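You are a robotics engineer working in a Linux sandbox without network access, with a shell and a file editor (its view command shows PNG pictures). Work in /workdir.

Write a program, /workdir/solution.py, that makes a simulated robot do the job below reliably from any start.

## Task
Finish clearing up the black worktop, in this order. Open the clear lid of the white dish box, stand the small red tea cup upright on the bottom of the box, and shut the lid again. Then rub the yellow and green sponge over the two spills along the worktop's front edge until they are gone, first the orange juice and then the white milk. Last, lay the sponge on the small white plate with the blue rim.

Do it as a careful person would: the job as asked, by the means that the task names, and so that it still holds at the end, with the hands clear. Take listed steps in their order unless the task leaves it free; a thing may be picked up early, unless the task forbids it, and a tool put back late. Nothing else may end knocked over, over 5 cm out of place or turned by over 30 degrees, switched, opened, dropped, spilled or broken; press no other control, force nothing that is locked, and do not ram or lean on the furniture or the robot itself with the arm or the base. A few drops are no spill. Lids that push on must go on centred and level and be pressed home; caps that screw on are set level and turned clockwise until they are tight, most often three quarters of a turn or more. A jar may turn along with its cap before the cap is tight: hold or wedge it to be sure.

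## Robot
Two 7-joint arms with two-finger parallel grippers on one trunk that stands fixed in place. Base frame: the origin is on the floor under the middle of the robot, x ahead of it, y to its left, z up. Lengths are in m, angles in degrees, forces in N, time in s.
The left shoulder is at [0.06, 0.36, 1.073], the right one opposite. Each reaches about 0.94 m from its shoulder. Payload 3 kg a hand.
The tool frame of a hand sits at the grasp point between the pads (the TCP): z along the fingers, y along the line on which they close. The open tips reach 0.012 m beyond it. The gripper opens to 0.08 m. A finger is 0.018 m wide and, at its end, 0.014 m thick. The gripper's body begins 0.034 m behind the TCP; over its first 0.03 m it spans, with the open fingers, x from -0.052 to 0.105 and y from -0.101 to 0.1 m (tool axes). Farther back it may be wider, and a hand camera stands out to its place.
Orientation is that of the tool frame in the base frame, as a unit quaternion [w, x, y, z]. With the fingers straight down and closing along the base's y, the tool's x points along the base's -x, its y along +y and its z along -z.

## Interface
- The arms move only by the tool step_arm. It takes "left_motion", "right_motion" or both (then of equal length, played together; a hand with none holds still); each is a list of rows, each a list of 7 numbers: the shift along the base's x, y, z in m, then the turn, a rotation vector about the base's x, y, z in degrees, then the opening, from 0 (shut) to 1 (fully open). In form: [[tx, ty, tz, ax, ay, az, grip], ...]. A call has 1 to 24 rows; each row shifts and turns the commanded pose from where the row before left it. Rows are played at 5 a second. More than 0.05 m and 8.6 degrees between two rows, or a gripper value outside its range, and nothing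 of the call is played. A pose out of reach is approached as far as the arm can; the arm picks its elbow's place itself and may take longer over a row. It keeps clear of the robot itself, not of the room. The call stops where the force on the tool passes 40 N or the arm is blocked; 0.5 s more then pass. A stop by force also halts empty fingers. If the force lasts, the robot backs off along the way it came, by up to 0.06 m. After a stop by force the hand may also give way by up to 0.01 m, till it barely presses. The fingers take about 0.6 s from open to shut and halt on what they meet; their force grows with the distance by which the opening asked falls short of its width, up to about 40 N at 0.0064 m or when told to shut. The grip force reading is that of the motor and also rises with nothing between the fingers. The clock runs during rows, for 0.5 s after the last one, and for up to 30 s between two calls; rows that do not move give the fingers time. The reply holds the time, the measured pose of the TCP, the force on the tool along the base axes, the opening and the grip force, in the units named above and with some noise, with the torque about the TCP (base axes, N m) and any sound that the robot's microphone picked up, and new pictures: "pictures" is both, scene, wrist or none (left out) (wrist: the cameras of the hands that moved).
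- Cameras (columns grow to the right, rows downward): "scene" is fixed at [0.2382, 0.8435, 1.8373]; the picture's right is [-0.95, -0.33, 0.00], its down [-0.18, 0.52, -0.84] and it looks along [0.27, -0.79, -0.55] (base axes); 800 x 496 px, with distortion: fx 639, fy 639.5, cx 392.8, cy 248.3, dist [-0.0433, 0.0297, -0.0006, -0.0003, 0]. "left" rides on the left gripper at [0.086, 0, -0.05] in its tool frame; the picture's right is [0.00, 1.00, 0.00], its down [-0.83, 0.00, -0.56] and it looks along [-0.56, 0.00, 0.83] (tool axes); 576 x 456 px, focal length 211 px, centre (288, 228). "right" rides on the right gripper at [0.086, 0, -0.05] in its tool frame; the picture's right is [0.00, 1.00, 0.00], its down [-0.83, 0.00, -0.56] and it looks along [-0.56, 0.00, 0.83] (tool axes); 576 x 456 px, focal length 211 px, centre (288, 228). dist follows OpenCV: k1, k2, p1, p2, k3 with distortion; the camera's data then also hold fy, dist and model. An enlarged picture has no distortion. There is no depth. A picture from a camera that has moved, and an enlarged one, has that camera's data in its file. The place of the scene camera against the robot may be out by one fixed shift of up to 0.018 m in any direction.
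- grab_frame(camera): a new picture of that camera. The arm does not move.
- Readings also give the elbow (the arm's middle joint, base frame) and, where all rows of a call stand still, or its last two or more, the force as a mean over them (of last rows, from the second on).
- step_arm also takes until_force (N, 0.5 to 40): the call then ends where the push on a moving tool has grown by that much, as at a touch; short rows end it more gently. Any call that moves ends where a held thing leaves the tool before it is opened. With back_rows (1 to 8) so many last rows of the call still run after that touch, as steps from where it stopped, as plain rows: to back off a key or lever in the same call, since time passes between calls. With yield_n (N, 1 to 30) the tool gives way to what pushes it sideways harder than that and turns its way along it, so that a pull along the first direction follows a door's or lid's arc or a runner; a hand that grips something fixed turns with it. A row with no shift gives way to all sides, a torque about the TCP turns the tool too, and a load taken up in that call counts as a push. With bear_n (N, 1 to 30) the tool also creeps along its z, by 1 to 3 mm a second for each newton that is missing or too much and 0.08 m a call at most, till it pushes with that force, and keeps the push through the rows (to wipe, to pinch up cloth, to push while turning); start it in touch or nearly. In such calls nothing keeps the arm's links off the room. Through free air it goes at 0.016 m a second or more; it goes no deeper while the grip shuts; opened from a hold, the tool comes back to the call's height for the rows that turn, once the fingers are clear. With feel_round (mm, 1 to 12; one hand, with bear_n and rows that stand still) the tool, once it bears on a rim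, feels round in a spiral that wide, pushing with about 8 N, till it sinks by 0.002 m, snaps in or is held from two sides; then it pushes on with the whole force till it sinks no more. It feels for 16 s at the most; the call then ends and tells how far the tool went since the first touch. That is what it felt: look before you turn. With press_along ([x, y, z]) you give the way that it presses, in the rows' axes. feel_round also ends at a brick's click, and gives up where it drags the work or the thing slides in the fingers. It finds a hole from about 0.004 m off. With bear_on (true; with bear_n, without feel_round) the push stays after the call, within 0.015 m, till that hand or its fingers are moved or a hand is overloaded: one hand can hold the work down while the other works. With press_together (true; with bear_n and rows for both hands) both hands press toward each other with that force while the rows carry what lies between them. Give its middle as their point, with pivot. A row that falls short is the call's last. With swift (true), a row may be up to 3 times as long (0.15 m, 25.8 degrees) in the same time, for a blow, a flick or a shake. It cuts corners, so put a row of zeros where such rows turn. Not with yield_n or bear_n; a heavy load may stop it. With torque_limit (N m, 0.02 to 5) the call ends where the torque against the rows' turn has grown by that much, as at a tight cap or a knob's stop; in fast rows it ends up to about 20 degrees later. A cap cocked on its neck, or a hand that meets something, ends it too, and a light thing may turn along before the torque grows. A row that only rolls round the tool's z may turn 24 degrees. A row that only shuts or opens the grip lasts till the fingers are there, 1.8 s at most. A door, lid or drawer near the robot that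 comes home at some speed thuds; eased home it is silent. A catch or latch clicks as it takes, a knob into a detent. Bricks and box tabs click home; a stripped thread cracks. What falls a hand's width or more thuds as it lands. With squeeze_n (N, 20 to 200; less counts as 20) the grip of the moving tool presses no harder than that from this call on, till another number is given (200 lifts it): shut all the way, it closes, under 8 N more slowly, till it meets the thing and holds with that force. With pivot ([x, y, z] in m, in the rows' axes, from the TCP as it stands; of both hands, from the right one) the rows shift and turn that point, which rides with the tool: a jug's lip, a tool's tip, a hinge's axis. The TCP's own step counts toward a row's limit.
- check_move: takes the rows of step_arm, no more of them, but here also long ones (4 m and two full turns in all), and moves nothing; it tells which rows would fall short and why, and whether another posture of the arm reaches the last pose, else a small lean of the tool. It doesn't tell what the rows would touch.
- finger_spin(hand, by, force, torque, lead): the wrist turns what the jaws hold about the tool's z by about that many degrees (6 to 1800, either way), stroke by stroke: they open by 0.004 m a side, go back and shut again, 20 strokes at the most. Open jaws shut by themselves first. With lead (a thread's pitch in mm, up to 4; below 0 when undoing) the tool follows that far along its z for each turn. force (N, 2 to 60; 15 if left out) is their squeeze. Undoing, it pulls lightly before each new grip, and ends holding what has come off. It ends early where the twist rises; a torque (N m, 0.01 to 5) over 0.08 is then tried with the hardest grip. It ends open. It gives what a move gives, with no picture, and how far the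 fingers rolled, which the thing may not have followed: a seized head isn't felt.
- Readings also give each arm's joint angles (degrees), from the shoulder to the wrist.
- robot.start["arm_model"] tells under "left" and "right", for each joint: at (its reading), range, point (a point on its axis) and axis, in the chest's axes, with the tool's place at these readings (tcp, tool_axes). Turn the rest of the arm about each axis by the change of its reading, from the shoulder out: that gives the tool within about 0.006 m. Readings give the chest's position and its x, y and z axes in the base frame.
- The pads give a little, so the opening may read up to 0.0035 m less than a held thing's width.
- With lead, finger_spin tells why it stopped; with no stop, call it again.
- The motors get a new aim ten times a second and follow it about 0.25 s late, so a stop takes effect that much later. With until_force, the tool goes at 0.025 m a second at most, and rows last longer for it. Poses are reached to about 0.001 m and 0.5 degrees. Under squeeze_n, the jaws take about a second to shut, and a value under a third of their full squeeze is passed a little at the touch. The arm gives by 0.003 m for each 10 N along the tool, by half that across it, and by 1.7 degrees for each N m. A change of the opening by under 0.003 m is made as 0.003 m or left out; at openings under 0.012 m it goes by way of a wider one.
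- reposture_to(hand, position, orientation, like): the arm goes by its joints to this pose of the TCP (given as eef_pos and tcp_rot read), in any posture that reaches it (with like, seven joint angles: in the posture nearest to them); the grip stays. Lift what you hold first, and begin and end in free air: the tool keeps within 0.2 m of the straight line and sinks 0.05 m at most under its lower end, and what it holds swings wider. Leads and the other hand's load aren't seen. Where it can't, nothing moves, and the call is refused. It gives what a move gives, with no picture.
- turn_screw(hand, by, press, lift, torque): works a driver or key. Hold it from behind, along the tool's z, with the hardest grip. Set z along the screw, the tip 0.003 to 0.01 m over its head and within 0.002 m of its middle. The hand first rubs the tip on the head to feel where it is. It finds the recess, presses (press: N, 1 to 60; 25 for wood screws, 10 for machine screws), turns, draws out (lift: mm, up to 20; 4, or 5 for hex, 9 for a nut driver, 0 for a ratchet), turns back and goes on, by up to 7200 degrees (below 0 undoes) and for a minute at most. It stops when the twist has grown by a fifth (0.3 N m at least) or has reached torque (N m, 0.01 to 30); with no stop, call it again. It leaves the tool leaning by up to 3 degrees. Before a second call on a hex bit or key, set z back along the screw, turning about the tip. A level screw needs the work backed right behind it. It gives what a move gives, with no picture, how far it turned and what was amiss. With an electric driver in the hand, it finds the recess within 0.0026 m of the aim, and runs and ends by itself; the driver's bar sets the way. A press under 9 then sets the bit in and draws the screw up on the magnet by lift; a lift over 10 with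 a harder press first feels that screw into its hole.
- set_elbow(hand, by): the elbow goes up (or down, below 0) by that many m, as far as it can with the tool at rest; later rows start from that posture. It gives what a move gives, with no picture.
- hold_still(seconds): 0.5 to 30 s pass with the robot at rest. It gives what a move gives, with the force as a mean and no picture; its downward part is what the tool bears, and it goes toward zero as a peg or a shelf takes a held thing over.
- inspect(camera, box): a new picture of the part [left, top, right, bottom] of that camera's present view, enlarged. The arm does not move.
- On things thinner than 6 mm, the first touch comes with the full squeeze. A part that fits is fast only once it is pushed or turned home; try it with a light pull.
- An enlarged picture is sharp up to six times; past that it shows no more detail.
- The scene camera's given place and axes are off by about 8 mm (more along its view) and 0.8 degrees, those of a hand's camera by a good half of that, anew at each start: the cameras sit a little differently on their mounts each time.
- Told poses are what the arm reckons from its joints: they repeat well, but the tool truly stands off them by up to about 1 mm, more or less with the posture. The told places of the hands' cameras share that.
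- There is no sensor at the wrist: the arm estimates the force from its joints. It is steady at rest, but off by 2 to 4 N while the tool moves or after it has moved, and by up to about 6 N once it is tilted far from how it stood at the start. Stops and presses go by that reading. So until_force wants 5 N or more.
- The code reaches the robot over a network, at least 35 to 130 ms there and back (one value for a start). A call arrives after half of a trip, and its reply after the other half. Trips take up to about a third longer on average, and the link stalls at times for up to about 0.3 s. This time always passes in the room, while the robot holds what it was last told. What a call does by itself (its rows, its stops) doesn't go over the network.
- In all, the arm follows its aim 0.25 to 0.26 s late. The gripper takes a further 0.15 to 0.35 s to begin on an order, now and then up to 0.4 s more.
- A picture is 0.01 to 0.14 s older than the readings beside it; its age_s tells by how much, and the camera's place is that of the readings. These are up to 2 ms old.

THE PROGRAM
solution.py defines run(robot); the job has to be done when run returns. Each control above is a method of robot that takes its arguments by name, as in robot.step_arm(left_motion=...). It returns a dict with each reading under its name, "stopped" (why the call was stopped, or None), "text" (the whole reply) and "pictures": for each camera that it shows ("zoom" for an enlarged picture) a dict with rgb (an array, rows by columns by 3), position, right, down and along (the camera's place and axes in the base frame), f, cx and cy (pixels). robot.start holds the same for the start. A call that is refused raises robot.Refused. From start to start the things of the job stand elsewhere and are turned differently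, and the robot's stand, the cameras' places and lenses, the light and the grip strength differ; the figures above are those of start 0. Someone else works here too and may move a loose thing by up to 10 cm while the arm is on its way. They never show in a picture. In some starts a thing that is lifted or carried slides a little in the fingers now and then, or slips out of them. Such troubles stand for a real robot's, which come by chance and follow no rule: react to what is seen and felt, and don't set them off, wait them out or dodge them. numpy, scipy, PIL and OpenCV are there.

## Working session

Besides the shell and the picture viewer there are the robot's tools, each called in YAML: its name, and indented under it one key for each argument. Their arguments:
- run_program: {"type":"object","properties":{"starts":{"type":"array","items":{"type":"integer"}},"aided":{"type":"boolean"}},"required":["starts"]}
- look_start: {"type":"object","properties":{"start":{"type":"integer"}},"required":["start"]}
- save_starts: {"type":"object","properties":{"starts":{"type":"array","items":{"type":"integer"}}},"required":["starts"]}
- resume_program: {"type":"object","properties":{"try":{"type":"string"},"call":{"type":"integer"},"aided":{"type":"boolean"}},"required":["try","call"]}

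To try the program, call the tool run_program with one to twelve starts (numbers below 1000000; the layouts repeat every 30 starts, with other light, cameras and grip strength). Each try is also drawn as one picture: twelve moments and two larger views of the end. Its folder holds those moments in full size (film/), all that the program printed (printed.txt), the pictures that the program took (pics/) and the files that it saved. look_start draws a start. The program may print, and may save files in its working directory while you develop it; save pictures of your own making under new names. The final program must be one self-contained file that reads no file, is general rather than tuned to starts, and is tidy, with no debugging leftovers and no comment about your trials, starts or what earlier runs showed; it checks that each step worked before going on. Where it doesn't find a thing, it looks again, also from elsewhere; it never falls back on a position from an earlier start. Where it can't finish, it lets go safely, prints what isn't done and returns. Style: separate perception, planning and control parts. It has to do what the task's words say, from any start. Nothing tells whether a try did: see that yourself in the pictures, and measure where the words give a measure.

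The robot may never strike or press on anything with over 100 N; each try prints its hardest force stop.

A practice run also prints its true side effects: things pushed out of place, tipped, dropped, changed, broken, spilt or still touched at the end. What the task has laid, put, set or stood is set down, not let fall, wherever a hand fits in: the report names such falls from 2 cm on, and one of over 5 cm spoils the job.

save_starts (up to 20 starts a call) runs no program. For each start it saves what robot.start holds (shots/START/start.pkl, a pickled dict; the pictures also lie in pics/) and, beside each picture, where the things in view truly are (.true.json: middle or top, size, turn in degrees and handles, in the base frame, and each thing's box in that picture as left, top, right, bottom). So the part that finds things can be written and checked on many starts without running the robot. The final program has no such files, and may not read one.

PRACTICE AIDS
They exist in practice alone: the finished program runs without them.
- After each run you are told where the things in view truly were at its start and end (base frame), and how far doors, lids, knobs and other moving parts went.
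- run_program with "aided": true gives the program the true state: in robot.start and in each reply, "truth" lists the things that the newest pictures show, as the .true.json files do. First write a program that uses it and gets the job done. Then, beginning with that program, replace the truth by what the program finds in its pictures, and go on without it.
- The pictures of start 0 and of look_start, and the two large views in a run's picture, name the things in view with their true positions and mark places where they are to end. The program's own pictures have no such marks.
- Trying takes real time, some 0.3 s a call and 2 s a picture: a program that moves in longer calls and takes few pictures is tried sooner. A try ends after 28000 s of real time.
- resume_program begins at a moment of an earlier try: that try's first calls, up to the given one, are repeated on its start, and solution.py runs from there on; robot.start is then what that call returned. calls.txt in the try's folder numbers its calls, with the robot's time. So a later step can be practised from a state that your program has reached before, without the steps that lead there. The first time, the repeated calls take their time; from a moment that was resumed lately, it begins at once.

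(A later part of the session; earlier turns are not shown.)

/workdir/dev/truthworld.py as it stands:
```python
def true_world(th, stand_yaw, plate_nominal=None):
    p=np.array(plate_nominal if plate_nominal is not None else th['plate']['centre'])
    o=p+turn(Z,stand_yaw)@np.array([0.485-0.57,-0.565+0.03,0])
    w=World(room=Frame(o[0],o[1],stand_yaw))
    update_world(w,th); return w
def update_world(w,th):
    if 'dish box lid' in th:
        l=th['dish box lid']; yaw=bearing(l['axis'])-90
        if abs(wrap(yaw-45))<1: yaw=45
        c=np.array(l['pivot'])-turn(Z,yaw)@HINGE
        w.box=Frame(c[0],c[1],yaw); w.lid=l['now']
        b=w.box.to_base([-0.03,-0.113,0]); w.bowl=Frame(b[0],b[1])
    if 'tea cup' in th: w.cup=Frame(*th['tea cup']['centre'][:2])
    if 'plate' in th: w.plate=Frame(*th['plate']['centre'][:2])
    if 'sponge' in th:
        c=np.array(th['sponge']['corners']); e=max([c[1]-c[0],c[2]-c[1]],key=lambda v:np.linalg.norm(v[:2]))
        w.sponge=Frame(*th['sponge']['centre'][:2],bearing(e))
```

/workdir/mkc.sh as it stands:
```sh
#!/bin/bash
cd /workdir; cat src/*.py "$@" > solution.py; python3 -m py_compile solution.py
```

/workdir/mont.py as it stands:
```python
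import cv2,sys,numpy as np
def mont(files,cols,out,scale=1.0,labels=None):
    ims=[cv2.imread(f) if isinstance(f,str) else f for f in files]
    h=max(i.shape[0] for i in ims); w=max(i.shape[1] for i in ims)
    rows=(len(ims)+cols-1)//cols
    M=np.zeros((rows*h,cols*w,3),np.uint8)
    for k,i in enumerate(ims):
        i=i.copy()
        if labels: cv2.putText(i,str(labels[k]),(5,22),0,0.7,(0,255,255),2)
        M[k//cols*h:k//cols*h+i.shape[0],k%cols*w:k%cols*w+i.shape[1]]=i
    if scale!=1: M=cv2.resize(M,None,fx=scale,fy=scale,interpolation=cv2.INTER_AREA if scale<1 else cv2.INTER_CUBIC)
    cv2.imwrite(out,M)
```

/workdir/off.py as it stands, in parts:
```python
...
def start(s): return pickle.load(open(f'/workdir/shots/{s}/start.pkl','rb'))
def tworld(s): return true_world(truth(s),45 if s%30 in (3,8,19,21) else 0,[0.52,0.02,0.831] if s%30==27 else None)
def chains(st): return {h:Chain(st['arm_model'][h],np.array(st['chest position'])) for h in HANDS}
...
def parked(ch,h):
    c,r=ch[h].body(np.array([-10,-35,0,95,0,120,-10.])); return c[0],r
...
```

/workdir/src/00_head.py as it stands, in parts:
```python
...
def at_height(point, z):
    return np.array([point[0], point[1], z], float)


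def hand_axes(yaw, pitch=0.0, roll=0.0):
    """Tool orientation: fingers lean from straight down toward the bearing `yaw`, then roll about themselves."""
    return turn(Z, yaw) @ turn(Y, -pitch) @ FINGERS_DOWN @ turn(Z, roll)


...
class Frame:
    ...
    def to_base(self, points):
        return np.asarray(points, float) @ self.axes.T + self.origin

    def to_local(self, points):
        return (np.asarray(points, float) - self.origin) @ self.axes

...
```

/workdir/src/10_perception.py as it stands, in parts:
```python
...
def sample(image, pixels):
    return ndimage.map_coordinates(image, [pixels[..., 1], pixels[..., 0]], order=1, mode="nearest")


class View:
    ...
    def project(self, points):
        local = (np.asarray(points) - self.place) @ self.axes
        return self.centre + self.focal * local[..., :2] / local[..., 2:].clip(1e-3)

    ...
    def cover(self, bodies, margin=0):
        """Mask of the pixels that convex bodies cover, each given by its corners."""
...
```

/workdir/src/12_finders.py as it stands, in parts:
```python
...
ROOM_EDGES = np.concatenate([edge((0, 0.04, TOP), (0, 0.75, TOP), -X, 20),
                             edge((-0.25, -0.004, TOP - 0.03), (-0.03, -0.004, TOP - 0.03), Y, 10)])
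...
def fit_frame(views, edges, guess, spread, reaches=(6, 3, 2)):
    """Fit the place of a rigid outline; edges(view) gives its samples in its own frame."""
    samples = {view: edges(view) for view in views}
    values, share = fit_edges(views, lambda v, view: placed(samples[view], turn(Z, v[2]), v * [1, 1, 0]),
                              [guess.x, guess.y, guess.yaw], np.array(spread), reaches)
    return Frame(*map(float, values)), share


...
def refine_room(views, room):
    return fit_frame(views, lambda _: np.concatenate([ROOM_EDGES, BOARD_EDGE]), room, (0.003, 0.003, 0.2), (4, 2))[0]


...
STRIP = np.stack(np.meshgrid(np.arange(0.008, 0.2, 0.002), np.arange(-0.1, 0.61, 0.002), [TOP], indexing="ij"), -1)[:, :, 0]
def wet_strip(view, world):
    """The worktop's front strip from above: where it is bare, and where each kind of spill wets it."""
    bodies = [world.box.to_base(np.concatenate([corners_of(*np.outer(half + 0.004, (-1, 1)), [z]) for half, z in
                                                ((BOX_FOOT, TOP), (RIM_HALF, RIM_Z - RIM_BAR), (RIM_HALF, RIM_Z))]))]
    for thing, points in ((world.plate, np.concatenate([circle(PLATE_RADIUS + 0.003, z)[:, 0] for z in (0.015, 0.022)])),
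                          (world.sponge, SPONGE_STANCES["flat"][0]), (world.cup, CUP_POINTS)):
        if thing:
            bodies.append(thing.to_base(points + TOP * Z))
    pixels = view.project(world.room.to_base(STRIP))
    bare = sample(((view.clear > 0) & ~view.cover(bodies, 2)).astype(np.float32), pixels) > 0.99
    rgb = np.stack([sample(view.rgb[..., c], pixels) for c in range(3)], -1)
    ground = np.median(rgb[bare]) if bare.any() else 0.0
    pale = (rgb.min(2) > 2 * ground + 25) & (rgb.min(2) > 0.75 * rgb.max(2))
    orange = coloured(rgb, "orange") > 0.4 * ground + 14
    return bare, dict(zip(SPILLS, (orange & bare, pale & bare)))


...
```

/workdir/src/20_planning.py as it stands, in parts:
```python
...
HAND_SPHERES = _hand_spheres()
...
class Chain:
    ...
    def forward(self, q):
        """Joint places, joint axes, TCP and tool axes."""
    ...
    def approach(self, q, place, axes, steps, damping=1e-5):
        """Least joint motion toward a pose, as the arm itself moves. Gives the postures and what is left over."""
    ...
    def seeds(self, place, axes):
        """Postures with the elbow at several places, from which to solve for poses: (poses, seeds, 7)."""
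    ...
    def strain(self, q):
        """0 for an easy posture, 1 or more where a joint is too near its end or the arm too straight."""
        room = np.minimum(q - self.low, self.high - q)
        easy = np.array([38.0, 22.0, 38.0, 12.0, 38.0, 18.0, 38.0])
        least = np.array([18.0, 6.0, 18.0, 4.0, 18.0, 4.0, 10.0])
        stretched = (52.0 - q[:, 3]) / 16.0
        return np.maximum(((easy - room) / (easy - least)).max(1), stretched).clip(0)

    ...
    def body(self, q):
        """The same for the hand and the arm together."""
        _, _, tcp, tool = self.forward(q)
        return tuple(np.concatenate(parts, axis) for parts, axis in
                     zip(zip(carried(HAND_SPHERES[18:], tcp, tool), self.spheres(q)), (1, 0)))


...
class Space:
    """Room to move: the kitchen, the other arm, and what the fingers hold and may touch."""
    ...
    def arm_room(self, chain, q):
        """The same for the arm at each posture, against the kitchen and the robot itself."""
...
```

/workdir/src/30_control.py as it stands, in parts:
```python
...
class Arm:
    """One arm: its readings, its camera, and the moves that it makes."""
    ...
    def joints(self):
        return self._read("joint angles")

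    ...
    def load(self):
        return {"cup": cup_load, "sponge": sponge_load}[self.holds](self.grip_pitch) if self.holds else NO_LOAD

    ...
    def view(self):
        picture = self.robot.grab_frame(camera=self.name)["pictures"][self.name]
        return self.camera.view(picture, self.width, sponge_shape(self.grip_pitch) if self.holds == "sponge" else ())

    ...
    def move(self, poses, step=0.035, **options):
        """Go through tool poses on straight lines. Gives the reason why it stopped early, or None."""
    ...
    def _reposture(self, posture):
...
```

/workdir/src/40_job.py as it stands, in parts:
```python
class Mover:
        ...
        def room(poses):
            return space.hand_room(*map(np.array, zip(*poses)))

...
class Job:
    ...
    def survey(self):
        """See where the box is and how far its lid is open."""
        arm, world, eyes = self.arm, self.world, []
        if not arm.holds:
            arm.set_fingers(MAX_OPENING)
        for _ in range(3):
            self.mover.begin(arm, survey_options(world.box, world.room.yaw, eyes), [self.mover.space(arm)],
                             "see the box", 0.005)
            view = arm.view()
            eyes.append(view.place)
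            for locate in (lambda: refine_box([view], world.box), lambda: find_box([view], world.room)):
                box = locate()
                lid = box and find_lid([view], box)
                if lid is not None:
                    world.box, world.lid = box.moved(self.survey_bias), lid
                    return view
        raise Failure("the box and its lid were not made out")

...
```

View /workdir/v/a.png

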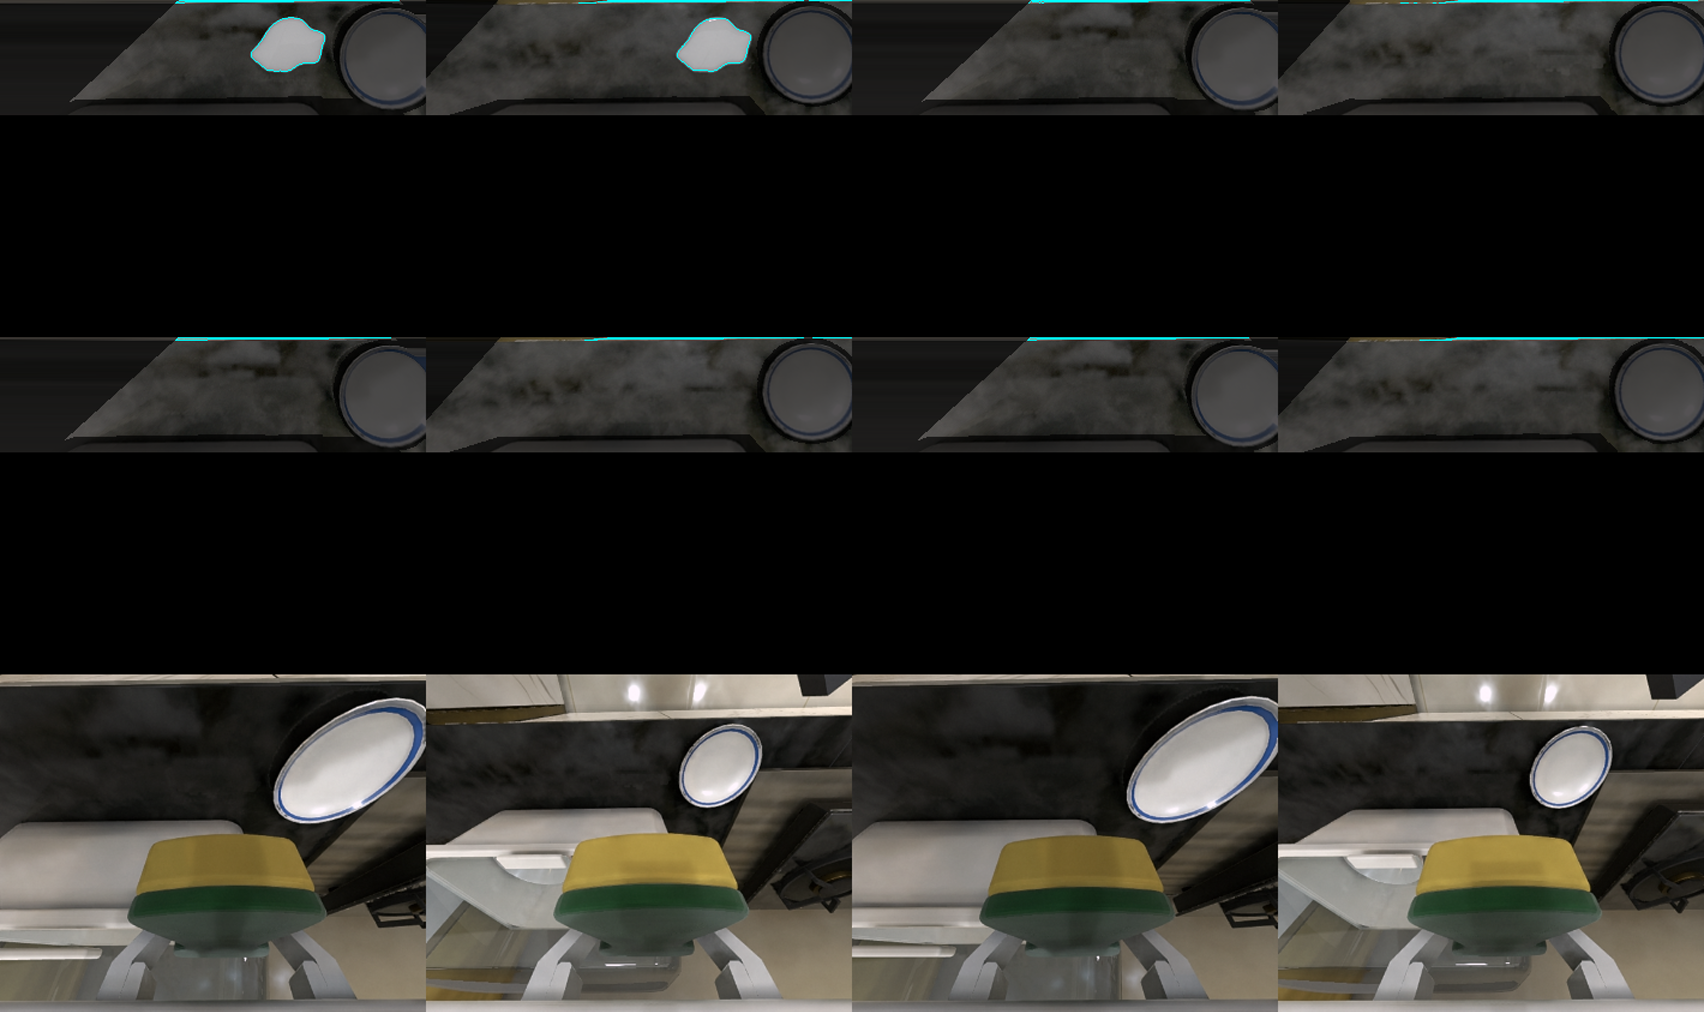

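```bash
cd /workdir && python3 - <<'E'
p='/workdir/src/12_finders.py'; s=open(p).read()
s=s.replace('''    pixels = view.project(world.room.to_base(STRIP))
    bare = sample(((view.clear > 0) & ~view.cover(bodies, 2)).astype(np.float32), pixels) > 0.99
''','''    points = world.room.to_base(STRIP)
    pixels = view.project(points)
    bare = sample(((view.clear > 0) & ~view.cover(bodies, 2)).astype(np.float32), pixels) > 0.99
    front, _ = fit_frame([view], lambda _: ROOM_EDGES[:20], world.room, (0.005, 1e-4, 0.5), (10, 4))
    bare &= front.to_local(points)[..., 0] > 0.006
''')
open(p,'w').write(s)
p='/workdir/src/40_job.py'; s=open(p).read()
s=s.replace('''            eyes.append(view.place)
            for locate''','''            eyes.append(view.place)
            world.room = refine_room([view], world.room)
            for locate''')
open(p,'w').write(s)
E
cat > t7.py <<'E'
from off import *
st=start(13); w=tworld(13); ch=chains(st)['right']
sp=Space(w,parked(chains(st),'left'))
for q in ([57,1.4,-61.3,166,-71,-2.2,67],[59.2,-4.6,-58.2,166.7,-72.3,11.9,101.4],[54.7, -27.1, -57.2, 169.1, -64.4, 24.7, 57.0]):
    q=np.array([q]); c,r=ch.body(q); first=len(HAND_SPHERES)-18
    print(sp.arm_room(ch,q)); d=c[0]-ch.shoulder
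    for i in list(range(first-8,first+7)): print('  ',i-first,d[i],r[i],round(np.hypot(*d[i,:2])-r[i],3))
E
python3 t7.py; grep -n "step_arm right" runs/021_start13/log.txt | sed -n '62,80p' | cut -c1-170
```

```text
[0.035]
   -8 [ 0.364  0.073 -0.166] 0.013 0.358
   -7 [ 0.359  0.073 -0.15 ] 0.013 0.354
   -6 [ 0.232  0.061 -0.19 ] 0.022 0.218
   -5 [ 0.261  0.061 -0.162] 0.009 0.258
   -4 [ 0.305  0.061 -0.101] 0.046 0.265
   -3 [ 0.297  0.061 -0.067] 0.046 0.257
   -2 [ 0.287  0.061 -0.029] 0.046 0.247
   -1 [0.277 0.061 0.01 ] 0.046 0.238
   0 [ 0.254 -0.02  -0.04 ] 0.057 0.198
   1 [ 0.219 -0.004 -0.049] 0.057 0.162
   2 [ 0.192  0.007 -0.055] 0.057 0.135
   3 [ 0.271  0.021 -0.036] 0.05 0.222
   4 [ 0.16   0.017 -0.001] 0.034 0.127
   5 [0.156 0.017 0.039] 0.032 0.125
   6 [0.155 0.015 0.08 ] 0.032 0.124
[0.032]
   -8 [ 0.353  0.061 -0.167] 0.013 0.345
   -7 [ 0.349  0.064 -0.151] 0.013 0.342
   -6 [ 0.233  0.117 -0.191] 0.022 0.238
   -5 [ 0.257  0.103 -0.163] 0.009 0.268
   -4 [ 0.296  0.081 -0.103] 0.046 0.261
   -3 [ 0.289  0.085 -0.069] 0.046 0.255
   -2 [ 0.281  0.09  -0.03 ] 0.046 0.249
   -1 [0.272 0.095 0.009] 0.046 0.242
   0 [ 0.253  0.007 -0.028] 0.057 0.196
   1 [ 0.216  0.019 -0.037] 0.057 0.16
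   2 [ 0.188  0.028 -0.045] 0.057 0.133
   3 [ 0.267  0.048 -0.03 ] 0.05 0.221
   4 [0.153 0.03  0.008] 0.034 0.122
   5 [0.147 0.025 0.048] 0.032 0.117
   6 [0.146 0.02  0.089] 0.032 0.115
[0.016]
   -8 [ 0.362  0.08  -0.106] 0.013 0.358
   -7 [ 0.358  0.081 -0.089] 0.013 0.354
   -6 [ 0.231  0.068 -0.129] 0.022 0.219
   -5 [ 0.259  0.068 -0.101] 0.009 0.259
   -4 [ 0.304  0.069 -0.041] 0.046 0.266
   -3 [ 0.295  0.069 -0.007] 0.046 0.257
   -2 [0.286 0.069 0.032] 0.046 0.248
   -1 [0.276 0.069 0.071] 0.046 0.238
   0 [ 0.24  -0.005  0.018] 0.057 0.183
   1 [0.207 0.017 0.01 ] 0.057 0.151
   2 [0.183 0.033 0.003] 0.057 0.129
   3 [0.263 0.032 0.023] 0.05 0.215
   4 [0.14  0.023 0.049] 0.034 0.108
   5 [0.127 0.007 0.083] 0.032 0.095
   6 [ 0.117 -0.013  0.118] 0.032 0.086
161:117 193.1 step_arm right {} [0.4043, -0.3243, 0.9012] F [-1.4, 2.0, -1.1] w 0.0381 6.7 q [54.3, -30.7, -66.1, 168.6, -64.3, 24.1, 33.2]  {}
162:118 194.3 step_arm right {} [0.4055, -0.3238, 0.8558] F [-0.3, 2.1, -2.1] w 0.0381 7.5 q [60.0, -7.2, -69.9, 169.1, -54.0, 1.1, 28.7]  {}
163:119 196.4 step_arm right {'until_force': 5} [0.4062, -0.3238, 0.8379] F [0.6, 2.2, 1.8] w 0.0371 8.5 q [101.3, -2.5, -99.9, 172.5, -9.3, -6.6, -4.4] stopped in row 7 
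164:120 201.8 step_arm right {} [0.4136, -0.3347, 0.8379] F [-2.5, 3.6, 0.7] w 0.0381 7.9 q [108.0, -3.0, -106.2, 171.5, -1.3, -5.8, -12.1]  {}
165:121 205.0 step_arm right {} [0.4219, -0.3341, 0.8382] F [-2.1, 3.6, 0.9] w 0.0381 7.6 q [122.5, -3.3, -119.3, 170.0, 3.5, -5.3, -15.5]  {}
166:122 207.4 step_arm right {} [0.4215, -0.3353, 0.9015] F [-1.3, 2.2, -2.8] w 0.0381 7.9 q [132.2, 26.5, -115.3, 165.5, 64.8, 25.6, -56.8]  {}
168:124 224.5 step_arm right {} [0.4066, -0.3575, 0.9968] F [-0.6, 1.9, -3.1] w 0.0381 7.5 q [136.5, 52.0, -133.4, 167.4, 62.0, 52.2, -69.4]  {}
171:126 226.5 step_arm right {} [0.4082, -0.3555, 1.1199] F [-0.8, 1.7, -1.6] w 0.0381 7.6 q [125.5, 61.4, -137.9, 149.1, 40.4, 79.2, -34.8]  {}
176:128 229.1 step_arm right {} [0.426, -0.1316, 1.0462] F [-1.3, 1.2, -2.7] w 0.0381 7.7 q [135.0, 65.8, -113.6, 142.1, 58.5, 76.5, -10.6]  {}
179:130 231.4 step_arm right {} [0.4258, -0.1322, 0.9586] F [-1.0, 0.3, -1.3] w 0.0381 7.5 q [139.9, 70.0, -98.7, 152.6, 78.3, 57.1, -14.0]  {}
183:132 233.6 step_arm right {} [0.3871, -0.0916, 0.9] F [-0.9, 0.6, -1.9] w 0.0381 7.5 q [142.6, 69.3, -89.9, 151.1, 81.2, 57.9, -7.6]  {}
184:133 234.8 step_arm right {} [0.3879, -0.0914, 0.8563] F [-2.1, 2.0, -0.7] w 0.0381 7.6 q [139.2, 69.3, -82.0, 150.3, 89.3, 54.4, -10.3]  {}
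185:134 236.7 step_arm right {'until_force': 5} [0.3879, -0.0914, 0.8395] F [-2.8, 0.9, 0.7] w 0.0381 8.0 q [137.7, 69.3, -78.9, 149.6, 91.9, 52.9, -11.2] stopped in row 
186:135 242.1 step_arm right {} [0.4078, -0.1689, 0.8394] F [-1.7, 0.2, -0.8] w 0.0381 7.4 q [131.6, 68.6, -79.6, 154.7, 95.6, 53.3, -23.7]  {}
187:136 246.9 step_arm right {} [0.4289, -0.1069, 0.8397] F [0.0, 1.5, 0.2] w 0.0381 7.9 q [129.0, 69.8, -78.6, 145.8, 91.5, 53.6, -15.8]  {}
188:137 248.3 step_arm right {} [0.4291, -0.1072, 0.9004] F [-0.6, 2.5, -1.4] w 0.0381 8.1 q [133.3, 68.5, -89.0, 147.2, 81.9, 57.9, -12.8]  {}
190:139 266.4 step_arm right {} [0.4252, -0.1316, 1.0465] F [-0.6, 0.5, -2.2] w 0.0381 7.1 q [135.0, 65.7, -113.7, 142.0, 58.2, 76.9, -10.3]  {}
193:141 268.7 step_arm right {} [0.4262, -0.1315, 0.9573] F [-0.7, 1.6, -2.0] w 0.0381 7.6 q [139.6, 70.8, -98.3, 152.4, 78.7, 57.6, -14.2]  {}
198:143 271.9 step_arm right {} [0.4493, 0.0169, 1.0133] F [-1.2, 1.0, -0.8] w 0.0381 7.5 q [127.6, 64.4, -98.4, 123.6, 63.7, 74.6, 3.8]  {}
```

```bash
cd /workdir && cat > dev/e6.py <<'E'
import pickle
np.set_printoptions(precision=0,suppress=True,linewidth=200)
def run(robot):
    st=pickle.load(open('/workdir/shots/13/start.pkl','rb'))
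    class R:
        start=st; Refused=robot.Refused
        def __getattr__(s,n): return getattr(robot,n)
    rd=dict(robot.start); arm=Arm(R(),'right',dict(st)); arm.readings=rd; arm.aim=arm.pose; arm.grip=0.45; ch=arm.chain
    p0,ax=arm.pose; p0=at_height(p0,0.852)
    arm.move([(p0+0.05*Z,ax)])
    for yaw in (0,):
        ax=hand_axes(yaw,14); top=np.array([0.385,-0.29,0.90])
        sd=np.tile(ch.seeds(top[None],ax[None])[0],(8,1))+np.random.default_rng(0).normal(0,25,(72,7))*[1,1,1,0,1,0,0]
        q,e=ch.approach(sd,top,np.tile(ax,(72,1,1)),30,1e-3); q=q[(e<1e-3)&(ch.strain(q)<1.2)]
        el=ch.forward(q)[0][:,3]-ch.shoulder; o=np.argsort(el[:,1]); keep=[]
        for i in o:
            if not keep or el[i,1]-el[keep[-1],1]>0.06: keep.append(i)
        for i in keep:
            try: arm._reposture(q[i])
            except Exception as e: print('refused',q[i],str(e)[:80]); continue
            print('elbow',el[i]*100,q[i],'got',arm.joints)
            for t in ([0.385,-0.29,0.85],[0.385,-0.43,0.85],[0.385,-0.29,0.85],top):
                qq=arm.joints[None]; a=arm.aim[0]
                for s in np.linspace(0,1,8)[1:]: qq,_=ch.approach(qq,a+(np.array(t)-a)*s,ax[None],2)
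                st_=arm.move([(np.array(t),ax)],0.02); print('    ',arm.joints,'dev',np.abs(arm.joints-qq[0]).max().round(),(st_ or '')[:70][-45:])
E
./mkc.sh dev/e6.py
```

```text
(no output)
```

resume_program:
  try: "021_start13"
  call: 109

```text
start 13: the program ran to its end; ended at 181 s after 6 calls; force stops 0; side effects: sponge is still touched; picture: runs/022_start13/film.png
truly, at the start (base frame, m): dish box lid middle [0.637, -0.285, 1.081], turned to -0.0 degrees (shut 0.0, open 80.0); tea cup middle [0.414, -0.251, 0.842], turned 98.0 degrees; dish box top [0.64, -0.285, 0.825], turned -90.0 degrees; sponge middle [0.599, 0.04, 0.836]; plate middle [0.42, 0.02, 0.831], turned -90.0 degrees
truly, at the end (base frame, m): dish box lid middle [0.637, -0.285, 1.081], turned to -0.0 degrees (shut 0.0, open 80.0); tea cup middle [0.68, -0.205, 0.847], turned 143.0 degrees; dish box top [0.64, -0.285, 0.825], turned -90.0 degrees; sponge middle [0.397, -0.291, 0.896]; plate middle [0.42, 0.02, 0.831], turned -90.0 degrees; noodle bowl middle [0.61, -0.398, 0.864], turned -90.0 degrees; dish box middle [0.64, -0.285, 0.904], turned -90.0 degrees
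truly, parts that move: dish box lid turns from 0 (shut) to 80 (open) degrees: -0 at the start, -0 to 76.6 on the way, -0 at the end; dish cupboard door turns from 0 (shut) to 88 (open) degrees: 0 at the start, 0 to 0 on the way, 0 at the end; bowl cupboard door turns from 0 (shut) to 92 (open) degrees: 0 at the start, 0 to 0 on the way, 0 at the end; gas hob right knob turns from 0 (shut) to 160 (open) degrees: 0 at the start, 0 to 0 on the way, 0 at the end
refused [-104.   85.   96.  169.  -96.   80.   67.] it found no way there; nothing moved
refused [-112.   46.  107.  169.  -80.   43.   66.] it found no way there; nothing moved
refused [-121.   34.  117.  170.  -71.   31.   62.] it found no way there; nothing moved
refused [ 107.  -12.  -80.  150.  134.  -26. -114.] it found no way there; nothing moved
refused [ 144.   37. -111.  170.   69.   28.  -31.] it found no way there; nothing moved
```

```bash
cd /workdir && ls && wc -l src/*.py dev/*.py && cat mkc.sh && cat dev/spy.py
```

```text
__pycache__
dev
fake.py
geo.py
last.sh
mk.sh
mka.sh
mkc.sh
mont.py
off.py
pics
runs
shots
solution.py
src
start0
summ.py
t1.py
t2.py
t3.py
t4.py
t5.py
t6.py
t7.py
t8.py
v
   141 src/00_head.py
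   152 src/10_perception.py
   280 src/12_finders.py
   314 src/20_planning.py
   270 src/25_motions.py
   138 src/30_control.py
   394 src/40_job.py
    47 dev/aid.py
    67 dev/base.py
    41 dev/collect.py
    30 dev/e1.py
    33 dev/e2.py
    20 dev/e3.py
    25 dev/e4.py
    15 dev/e5.py
    25 dev/e6.py
    16 dev/fit.py
    18 dev/hv.py
    13 dev/kin0.py
    46 dev/spy.py
    17 dev/truthworld.py
  2102 total
#!/bin/bash
cd /workdir; cat src/*.py "$@" > solution.py; python3 -m py_compile solution.py
import pickle, time as _time, traceback, sys as _sys
np.set_printoptions(precision=4,suppress=True,linewidth=200,legacy='1.25')
_log=open('log.txt','w')
def _L(*a): print(*a,file=_log,flush=True)
class Spy:
    def __init__(s,robot):
        s._r=robot; s.start=robot.start; s.Refused=robot.Refused; s.th={t['name']:t for t in robot.start.get('truth',[])}; s.time=0; s.n=0
    def __getattr__(s,n):
        def call(**k):
            r=getattr(s._r,n)(**k); s.n+=1
            if 'time' in r: s.time=r['time']
            if r.get('stopped') and 'as much as was asked' not in r['stopped']: print(s.time,'STOP',n,r['stopped'][:110])
            h='left' if 'left_motion' in k or k.get('hand')=='left' else 'right'
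            if 'time' in r and n!='grab_frame': _L(s.n,s.time,n,h,{a:b for a,b in k.items() if a in('until_force','squeeze_n')},r.get(h+'_eef_pos'),'F',r.get(h+'_force'),'w',r.get(h+'_gripper_width'),r.get(h+'_gripper_force'),'q',r.get(h+'_joint angles'),r.get('stopped') or '',{a:b for a,b in r.items() if 'sound' in a and b})
            if 'truth' in r and r.get('pictures'): s.th.update({t['name']:t for t in r['truth']})
            if r.get('pictures'): s.pic=r['pictures']
            return r
        return call
_views=[]
def _wrap_view():
    old=Arm.view
    def view(arm):
        v=old(arm); f=_sys._getframe(1); tag=f.f_code.co_name+'<'+f.f_back.f_code.co_name
        _L('   view',len(_views),tag)
        _views.append(dict(tag=tag,hand=arm.name,pic=arm.robot.pic[arm.name],width=arm.width,holds=arm.holds,pitch=arm.grip_pitch,truth=dict(arm.robot.th),world=_job and {k:(x and (x.x,x.y,x.yaw) if isinstance(x,Frame) else x) for k,x in vars(_job.world).items()}))
        return v
    Arm.view=view
_wrap_view(); _job=None
def _trace(name):
    old=globals()[name]
    def f(*a,**k):
        r=old(*a,**k); _L('      ',name,len(r) if isinstance(r,np.ndarray) else r); return r
    globals()[name]=f
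for _n in ('find_cup','find_sponge','find_plate','find_lid','refine_box','find_bowl','find_rest','find_spill','find_room'): _trace(_n)
def _note(s,f): print(s.arm.robot.time,'retry:',str(f)[:120]); _L('RETRY',f)
Job.note=_note
def run(robot):
    global _job
    robot=Spy(robot)
    try:
        _job=job=Job(robot)
        for what,step in job.steps()[globals().get('SKIP',0):]:
            _L('STEP',what); job.persist(step)
        print('done, cpu',round(_time.process_time()))
    except Failure as e: print('FAILED',what,e)
    finally: pickle.dump(dict(start={k:v for k,v in robot.start.items()},log=_views),open('views.pkl','wb'))
```

```bash
cd /workdir && cat src/00_head.py src/10_perception.py
```

```text
"""Clear the worktop: tea cup into the dish box, wipe up two spills, sponge onto the plate.

Parts: geometry and the model of the kitchen, perception, planning, control, and the job itself.
Lengths are in m and angles in degrees; places are in the robot's base frame unless said otherwise.
"""
import itertools
from dataclasses import dataclass, field, replace

import cv2
import numpy as np
from scipy import ndimage, optimize
from scipy.spatial.transform import Rotation

# ======================================================================================
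# Geometry and the model of the kitchen
# ======================================================================================

X, Y, Z = np.eye(3)
HANDS = ("left", "right")
FINGERS_DOWN = np.diag([-1.0, 1.0, -1.0])
MAX_OPENING = 0.08
CAMERA_PLACE = np.array([0.086, 0.0, -0.05])  # in the tool frame
CAMERA_LEAN = 34.2                            # of its view from the tool's z

TOP = 0.82  # height of the worktop
# Fixed furniture as (x range, y range, z range) in the room frame: its origin is on the floor under
# the inner corner of the worktop, x points at the wall behind the box and y runs along the front edge.
WALL_X = 0.615
FURNITURE = {
    "worktop": ((0.0, 0.7), (-0.7, 2.0), (0.0, TOP)),
    "sink top": ((-2.0, 0.0), (-0.7, 0.0), (0.0, TOP)),
    "wall": ((WALL_X, 1.0), (-0.7, 2.0), (0.0, 2.5)),
    "wall cupboard": ((0.285, 0.7), (-0.7, 0.49), (1.505, 2.5)),
    "cooker hood": ((0.105, 0.7), (0.63, 1.6), (1.54, 2.5)),
    "dish cupboard": ((0.31, 0.7), (-0.7, -0.015), (TOP, 1.37)),
    "hob board": ((0.078, 0.535), (0.615, 1.5), (TOP, 0.833)),
    "hob": ((0.11, 0.56), (0.715, 1.5), (TOP, 0.95)),
    "glassware": ((0.08, 0.31), (-0.7, -0.24), (TOP, 1.2)),
    "tap": ((-1.2, -0.1), (-0.7, -0.3), (TOP, 1.3)),
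}

# The dish box in its own frame: origin on the floor under its middle, x from the lid's tab to the hinge.
BOX_FLOOR = TOP + 0.005
BOX_FOOT = np.array([0.135, 0.202])    # half sizes of the bottom
BOX_MOUTH = np.array([0.150, 0.217])   # half sizes under the rim
RIM_HALF = np.array([0.162, 0.229])
RIM_Z, RIM_BAR = 0.989, 0.016
HINGE = np.array([0.150, 0.0, RIM_Z])
LID_HEIGHT, LID_TAPER = 0.138, 0.017
TAB_MIDDLE = np.array([-0.1605, 0.0, 1.009])
TAB_HALF = np.array([0.0125, 0.045, 0.004])
BOWL_RADIUS, BOWL_TOP = 0.092, 0.902

CUP_RADIUS, CUP_FOOT, CUP_HEIGHT = 0.030, 0.016, 0.045
SPONGE_HALF = np.array([0.045, 0.030, 0.015])
PLATE_RADIUS, PLATE_TOP, PLATE_FLOOR = 0.075, 0.842, 0.829


def unit(v):
    return v / np.linalg.norm(v, axis=-1, keepdims=True)


def turn(axis, degrees):
    """Rotation matrix about an axis."""
    return Rotation.from_rotvec(unit(np.asarray(axis, float)) * np.radians(degrees)).as_matrix()


def turn_between(start, end):
    """Rotation vector, in degrees, that takes one orientation to another."""
    return np.degrees(Rotation.from_matrix(end @ start.T).as_rotvec())


def wrap(degrees, period=360.0):
    return (degrees + period / 2) % period - period / 2


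def bearing(v):
    return float(np.degrees(np.arctan2(v[1], v[0])))


def at_height(point, z):
    return np.array([point[0], point[1], z], float)


def hand_axes(yaw, pitch=0.0, roll=0.0):
    """Tool orientation: fingers lean from straight down toward the bearing `yaw`, then roll about themselves."""
    return turn(Z, yaw) @ turn(Y, -pitch) @ FINGERS_DOWN @ turn(Z, roll)


@dataclass(frozen=True)
class Frame:
    """A place on the floor plan with a heading. Heights pass through unchanged."""
    x: float
    y: float
    yaw: float = 0.0

    @property
    def origin(self):
        return np.array([self.x, self.y, 0.0])

    @property
    def axes(self):
        return turn(Z, self.yaw)

    def to_base(self, points):
        return np.asarray(points, float) @ self.axes.T + self.origin

    def to_local(self, points):
        return (np.asarray(points, float) - self.origin) @ self.axes

    def moved(self, shift, by=0.0):
        return Frame(self.x + shift[0], self.y + shift[1], self.yaw + by)

    def distance(self, other):
        return float(np.hypot(self.x - other.x, self.y - other.y))


def on_lid(points, angle):
    """Where points of the shut lid (box frame) lie when it is open by an angle."""
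    return (np.asarray(points, float) - HINGE) @ turn(Y, angle).T + HINGE


@dataclass
class World:
    """What is known of the kitchen. A loose thing is None while it is in a hand or not found."""
    room: Frame = None
    box: Frame = None
    lid: float = 0.0
    bowl: Frame = None
    cup: Frame = None
    sponge: Frame = None
    plate: Frame = None
    spills: dict = field(default_factory=dict)  # name -> points on the worktop


class Failure(Exception):
    """A step could not be done."""


class NoWay(Failure):
    """The arm cannot get to where a step has to be done."""

# ======================================================================================
# Perception: the hands' cameras, and fitting shapes to their pictures
# ======================================================================================

CAMERA_AXES = turn(Y, -CAMERA_LEAN) @ np.array([Y, -X, Z]).T  # right, down and along, in the tool frame


def sample(image, pixels):
    return ndimage.map_coordinates(image, [pixels[..., 1], pixels[..., 0]], order=1, mode="nearest")


class View:
    """A picture with the place of its camera. `clear` marks the pixels that the hand does not hide."""

    def __init__(self, picture, place, axes, gains=1.0):
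        self.rgb = picture["rgb"].astype(np.float32) * np.float32(gains)
        self.grey = cv2.GaussianBlur(self.rgb.mean(2), (0, 0), 0.6)
        self.place, self.axes = place, axes
        self.focal, self.centre = picture["f"], np.array([picture["cx"], picture["cy"]]) - 0.5
        self.clear = np.ones(self.grey.shape, np.uint8)
        self.clear[[0, 1, -2, -1]] = self.clear[:, [0, 1, -2, -1]] = 0

    def project(self, points):
        local = (np.asarray(points) - self.place) @ self.axes
        return self.centre + self.focal * local[..., :2] / local[..., 2:].clip(1e-3)

    def ground(self, pixels, z):
        """Where the rays through pixels meet a level plane."""
        flat = (np.asarray(pixels) - self.centre) / self.focal
        rays = np.concatenate([flat, np.ones_like(flat[..., :1])], -1) @ self.axes.T
        return self.place + rays * (z - self.place[2]) / rays[..., 2:].clip(max=-1e-3)

    def shows(self, pixels):
        return sample(self.clear, pixels) > 0

    def brightness(self, points):
        """Grey value at points of the room; NaN where they are hidden."""
        columns, rows = np.moveaxis(self.project(points).round().clip(0, np.array(self.grey.shape[::-1]) - 1), -1, 0).astype(int)
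        return np.where(self.clear[rows, columns], self.grey[rows, columns], np.nan)

    def cover(self, bodies, margin=0):
        """Mask of the pixels that convex bodies cover, each given by its corners."""
        mask = np.zeros_like(self.clear)
        for corners in bodies:
            pixels = self.project(corners).clip(-3000, 3000)
            cv2.fillConvexPoly(mask, cv2.convexHull(pixels.round().astype(np.int32)), 1)
        return cv2.dilate(mask, np.ones((2 * margin + 1, 2 * margin + 1), np.uint8)) > 0


def corners_of(*spans):
    return np.array(list(itertools.product(*spans)), float)


def edge(start, end, bright, count):
    """Samples (point, direction, way to the brighter side) along a straight edge."""
    start, end = np.asarray(start, float), np.asarray(end, float)
    return np.array([(point, unit(end - start), bright) for point in np.linspace(start, end, count)])


def placed(edges, axes, origin):
    out = edges @ axes.T
    out[:, 0] += origin
    return out


def across(view, edges):
    """Pixels of edge samples, and unit normals in the picture that point to their brighter side."""
    points, along, bright = np.moveaxis(edges, -2, 0)
    pixels = view.project(points)
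    normals = (view.project(points + 1e-3 * along) - pixels)[..., ::-1] * [1, -1]
    normals *= np.sign(((view.project(points + 1e-3 * bright) - pixels) * normals).sum(-1, keepdims=True))
    return pixels, normals / (np.linalg.norm(normals, axis=-1, keepdims=True) + 1e-9)


def contrast(view, edges, reach):
    """For each edge sample, how much brighter its bright side is (-1 to 1); 0 where it is hidden."""
    pixels, normals = across(view, edges)
    bright, dark = sample(view.grey, pixels + reach * normals), sample(view.grey, pixels - reach * normals)
    return (bright - dark) / (bright + dark + 30) * view.shows(pixels)


def fit_edges(views, model, guess, spread, reaches=(6, 3, 2)):
    """Move a model's edges onto the edges in pictures.

    model(values, view) gives the edge samples; `spread` is how far the values may be from the guess.
    Gives the values, and the share of the samples in sight that found their edge.
    """
    values, share = np.array(guess, float), 0.0
    for reach in reaches:
        steps, rows, gaps, seen = np.arange(-reach - 1, reach + 1.01, 0.25), [], [], 0
        for view in views:
            edges = model(values, view)
            pixels, normals = across(view, edges)
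            line = pixels[:, None] + steps[:, None] * normals[:, None]
            profile = sample(view.grey, line)
            rise = (profile[:, 8:] - profile[:, :-8]) / np.sqrt((profile[:, 8:] + profile[:, :-8] + 30) * 250)
            best = (rise * (1 - 0.4 * (steps[4:-4] / reach) ** 2)).argmax(1)
            visible = view.shows(line).all(1)
            found = visible & (rise[np.arange(len(best)), best] > 0.03)
            moved = [view.project(model(values + delta, view)[:, 0]) for delta in np.diag(spread) / 100]
            rows.append(np.stack([((m - pixels) * normals).sum(1) * 100 for m in moved], 1)[found])
            gaps.append(steps[4:-4][best][found])
            seen += visible.sum()
        rows, gaps = np.concatenate(rows), np.concatenate(gaps)
        change = np.zeros(len(values))
        for scale in np.geomspace(reach, 0.6, 5):
            weighted = rows.T / (1 + ((gaps - rows @ change) / scale) ** 2)
            change = np.linalg.solve(weighted @ rows + np.eye(len(values)), weighted @ gaps + (guess - values) / spread)
        values = values + change * spread
        share = (np.abs(gaps - rows @ change) < 1.2).sum() / max(seen, 20)
    return values, share


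class Camera:
    """A hand's camera. How it truly sits on its mount is measured on the fingers that it sees."""

    def __init__(self, picture, opening):
        edges = []
        for side in (-1, 1):  # where the dark pad meets the white finger: along its front, and across its back end
            front, back = side * (opening / 2 + 0.009), side * (opening / 2 + 0.0077)
            edges += [edge((0.0088, front, -0.004), (0.0088, front, 0.0095), side * Y, 14),
                      edge((0.007, back, -0.0062), (-0.006, back, -0.0062), side * Y, 14)]
        edges = np.concatenate(edges)
        view = View(picture, CAMERA_PLACE, CAMERA_AXES)

        def model(values, _):
            twist = Rotation.from_rotvec(np.radians(values[3:])).as_matrix().T
            return placed(edges, twist, CAMERA_PLACE - twist @ (CAMERA_PLACE + values[:3]))

        shifts = corners_of(*[np.arange(-0.012, 0.0121, 0.001)] * 3)
        tried = edges - shifts[:, None, None] * np.array([1, 0, 0])[:, None]
        shift = shifts[np.minimum(contrast(view, tried, 2.0), 0.35).sum(1).argmax()]
        values, self.share = fit_edges([view], model, [*shift, 0, 0, 0], np.array([0.004] * 3 + [0.4] * 3), (3, 2, 2))
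        self.shift, self.twist = values[:3], Rotation.from_rotvec(np.radians(values[3:])).as_matrix()
        pixels, normals = across(view, model(values, view))
        white = np.median([sample(view.rgb[..., c], pixels + 4 * normals) for c in range(3)], 1)
        self.gains = white.mean() / white

    def view(self, picture, opening, load=()):
        """The view that a picture gives. `load` holds the corners of a held thing in the tool frame."""
        tool = np.array([picture["right"], picture["down"], picture["along"]]).T @ CAMERA_AXES.T
        tcp = picture["position"] - tool @ CAMERA_PLACE
        view = View(picture, picture["position"] + tool @ self.shift, tool @ self.twist @ CAMERA_AXES, self.gains)
        view.tcp, view.tool = tcp, tool
        tip = corners_of((-0.009, 0.009), (-0.001, 0.014), (-0.009, 0.012))
        shank = np.concatenate([corners_of((-0.01, 0.01), (0.005, 0.017), [-0.009]),
                                corners_of((-0.011, 0.011), (0.0, 0.028), [-0.036])])
        hand = [(part + opening / 2 * Y) * [1, side, 1] for part in (tip, shank) for side in (-1, 1)]
        hand.append(corners_of((0.0, 0.022), (-0.1, 0.1), (-0.045, -0.034)))
        view.clear[view.cover([tcp + part @ tool.T for part in hand + [load] if len(part)], 3)] = 0
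        return view
```

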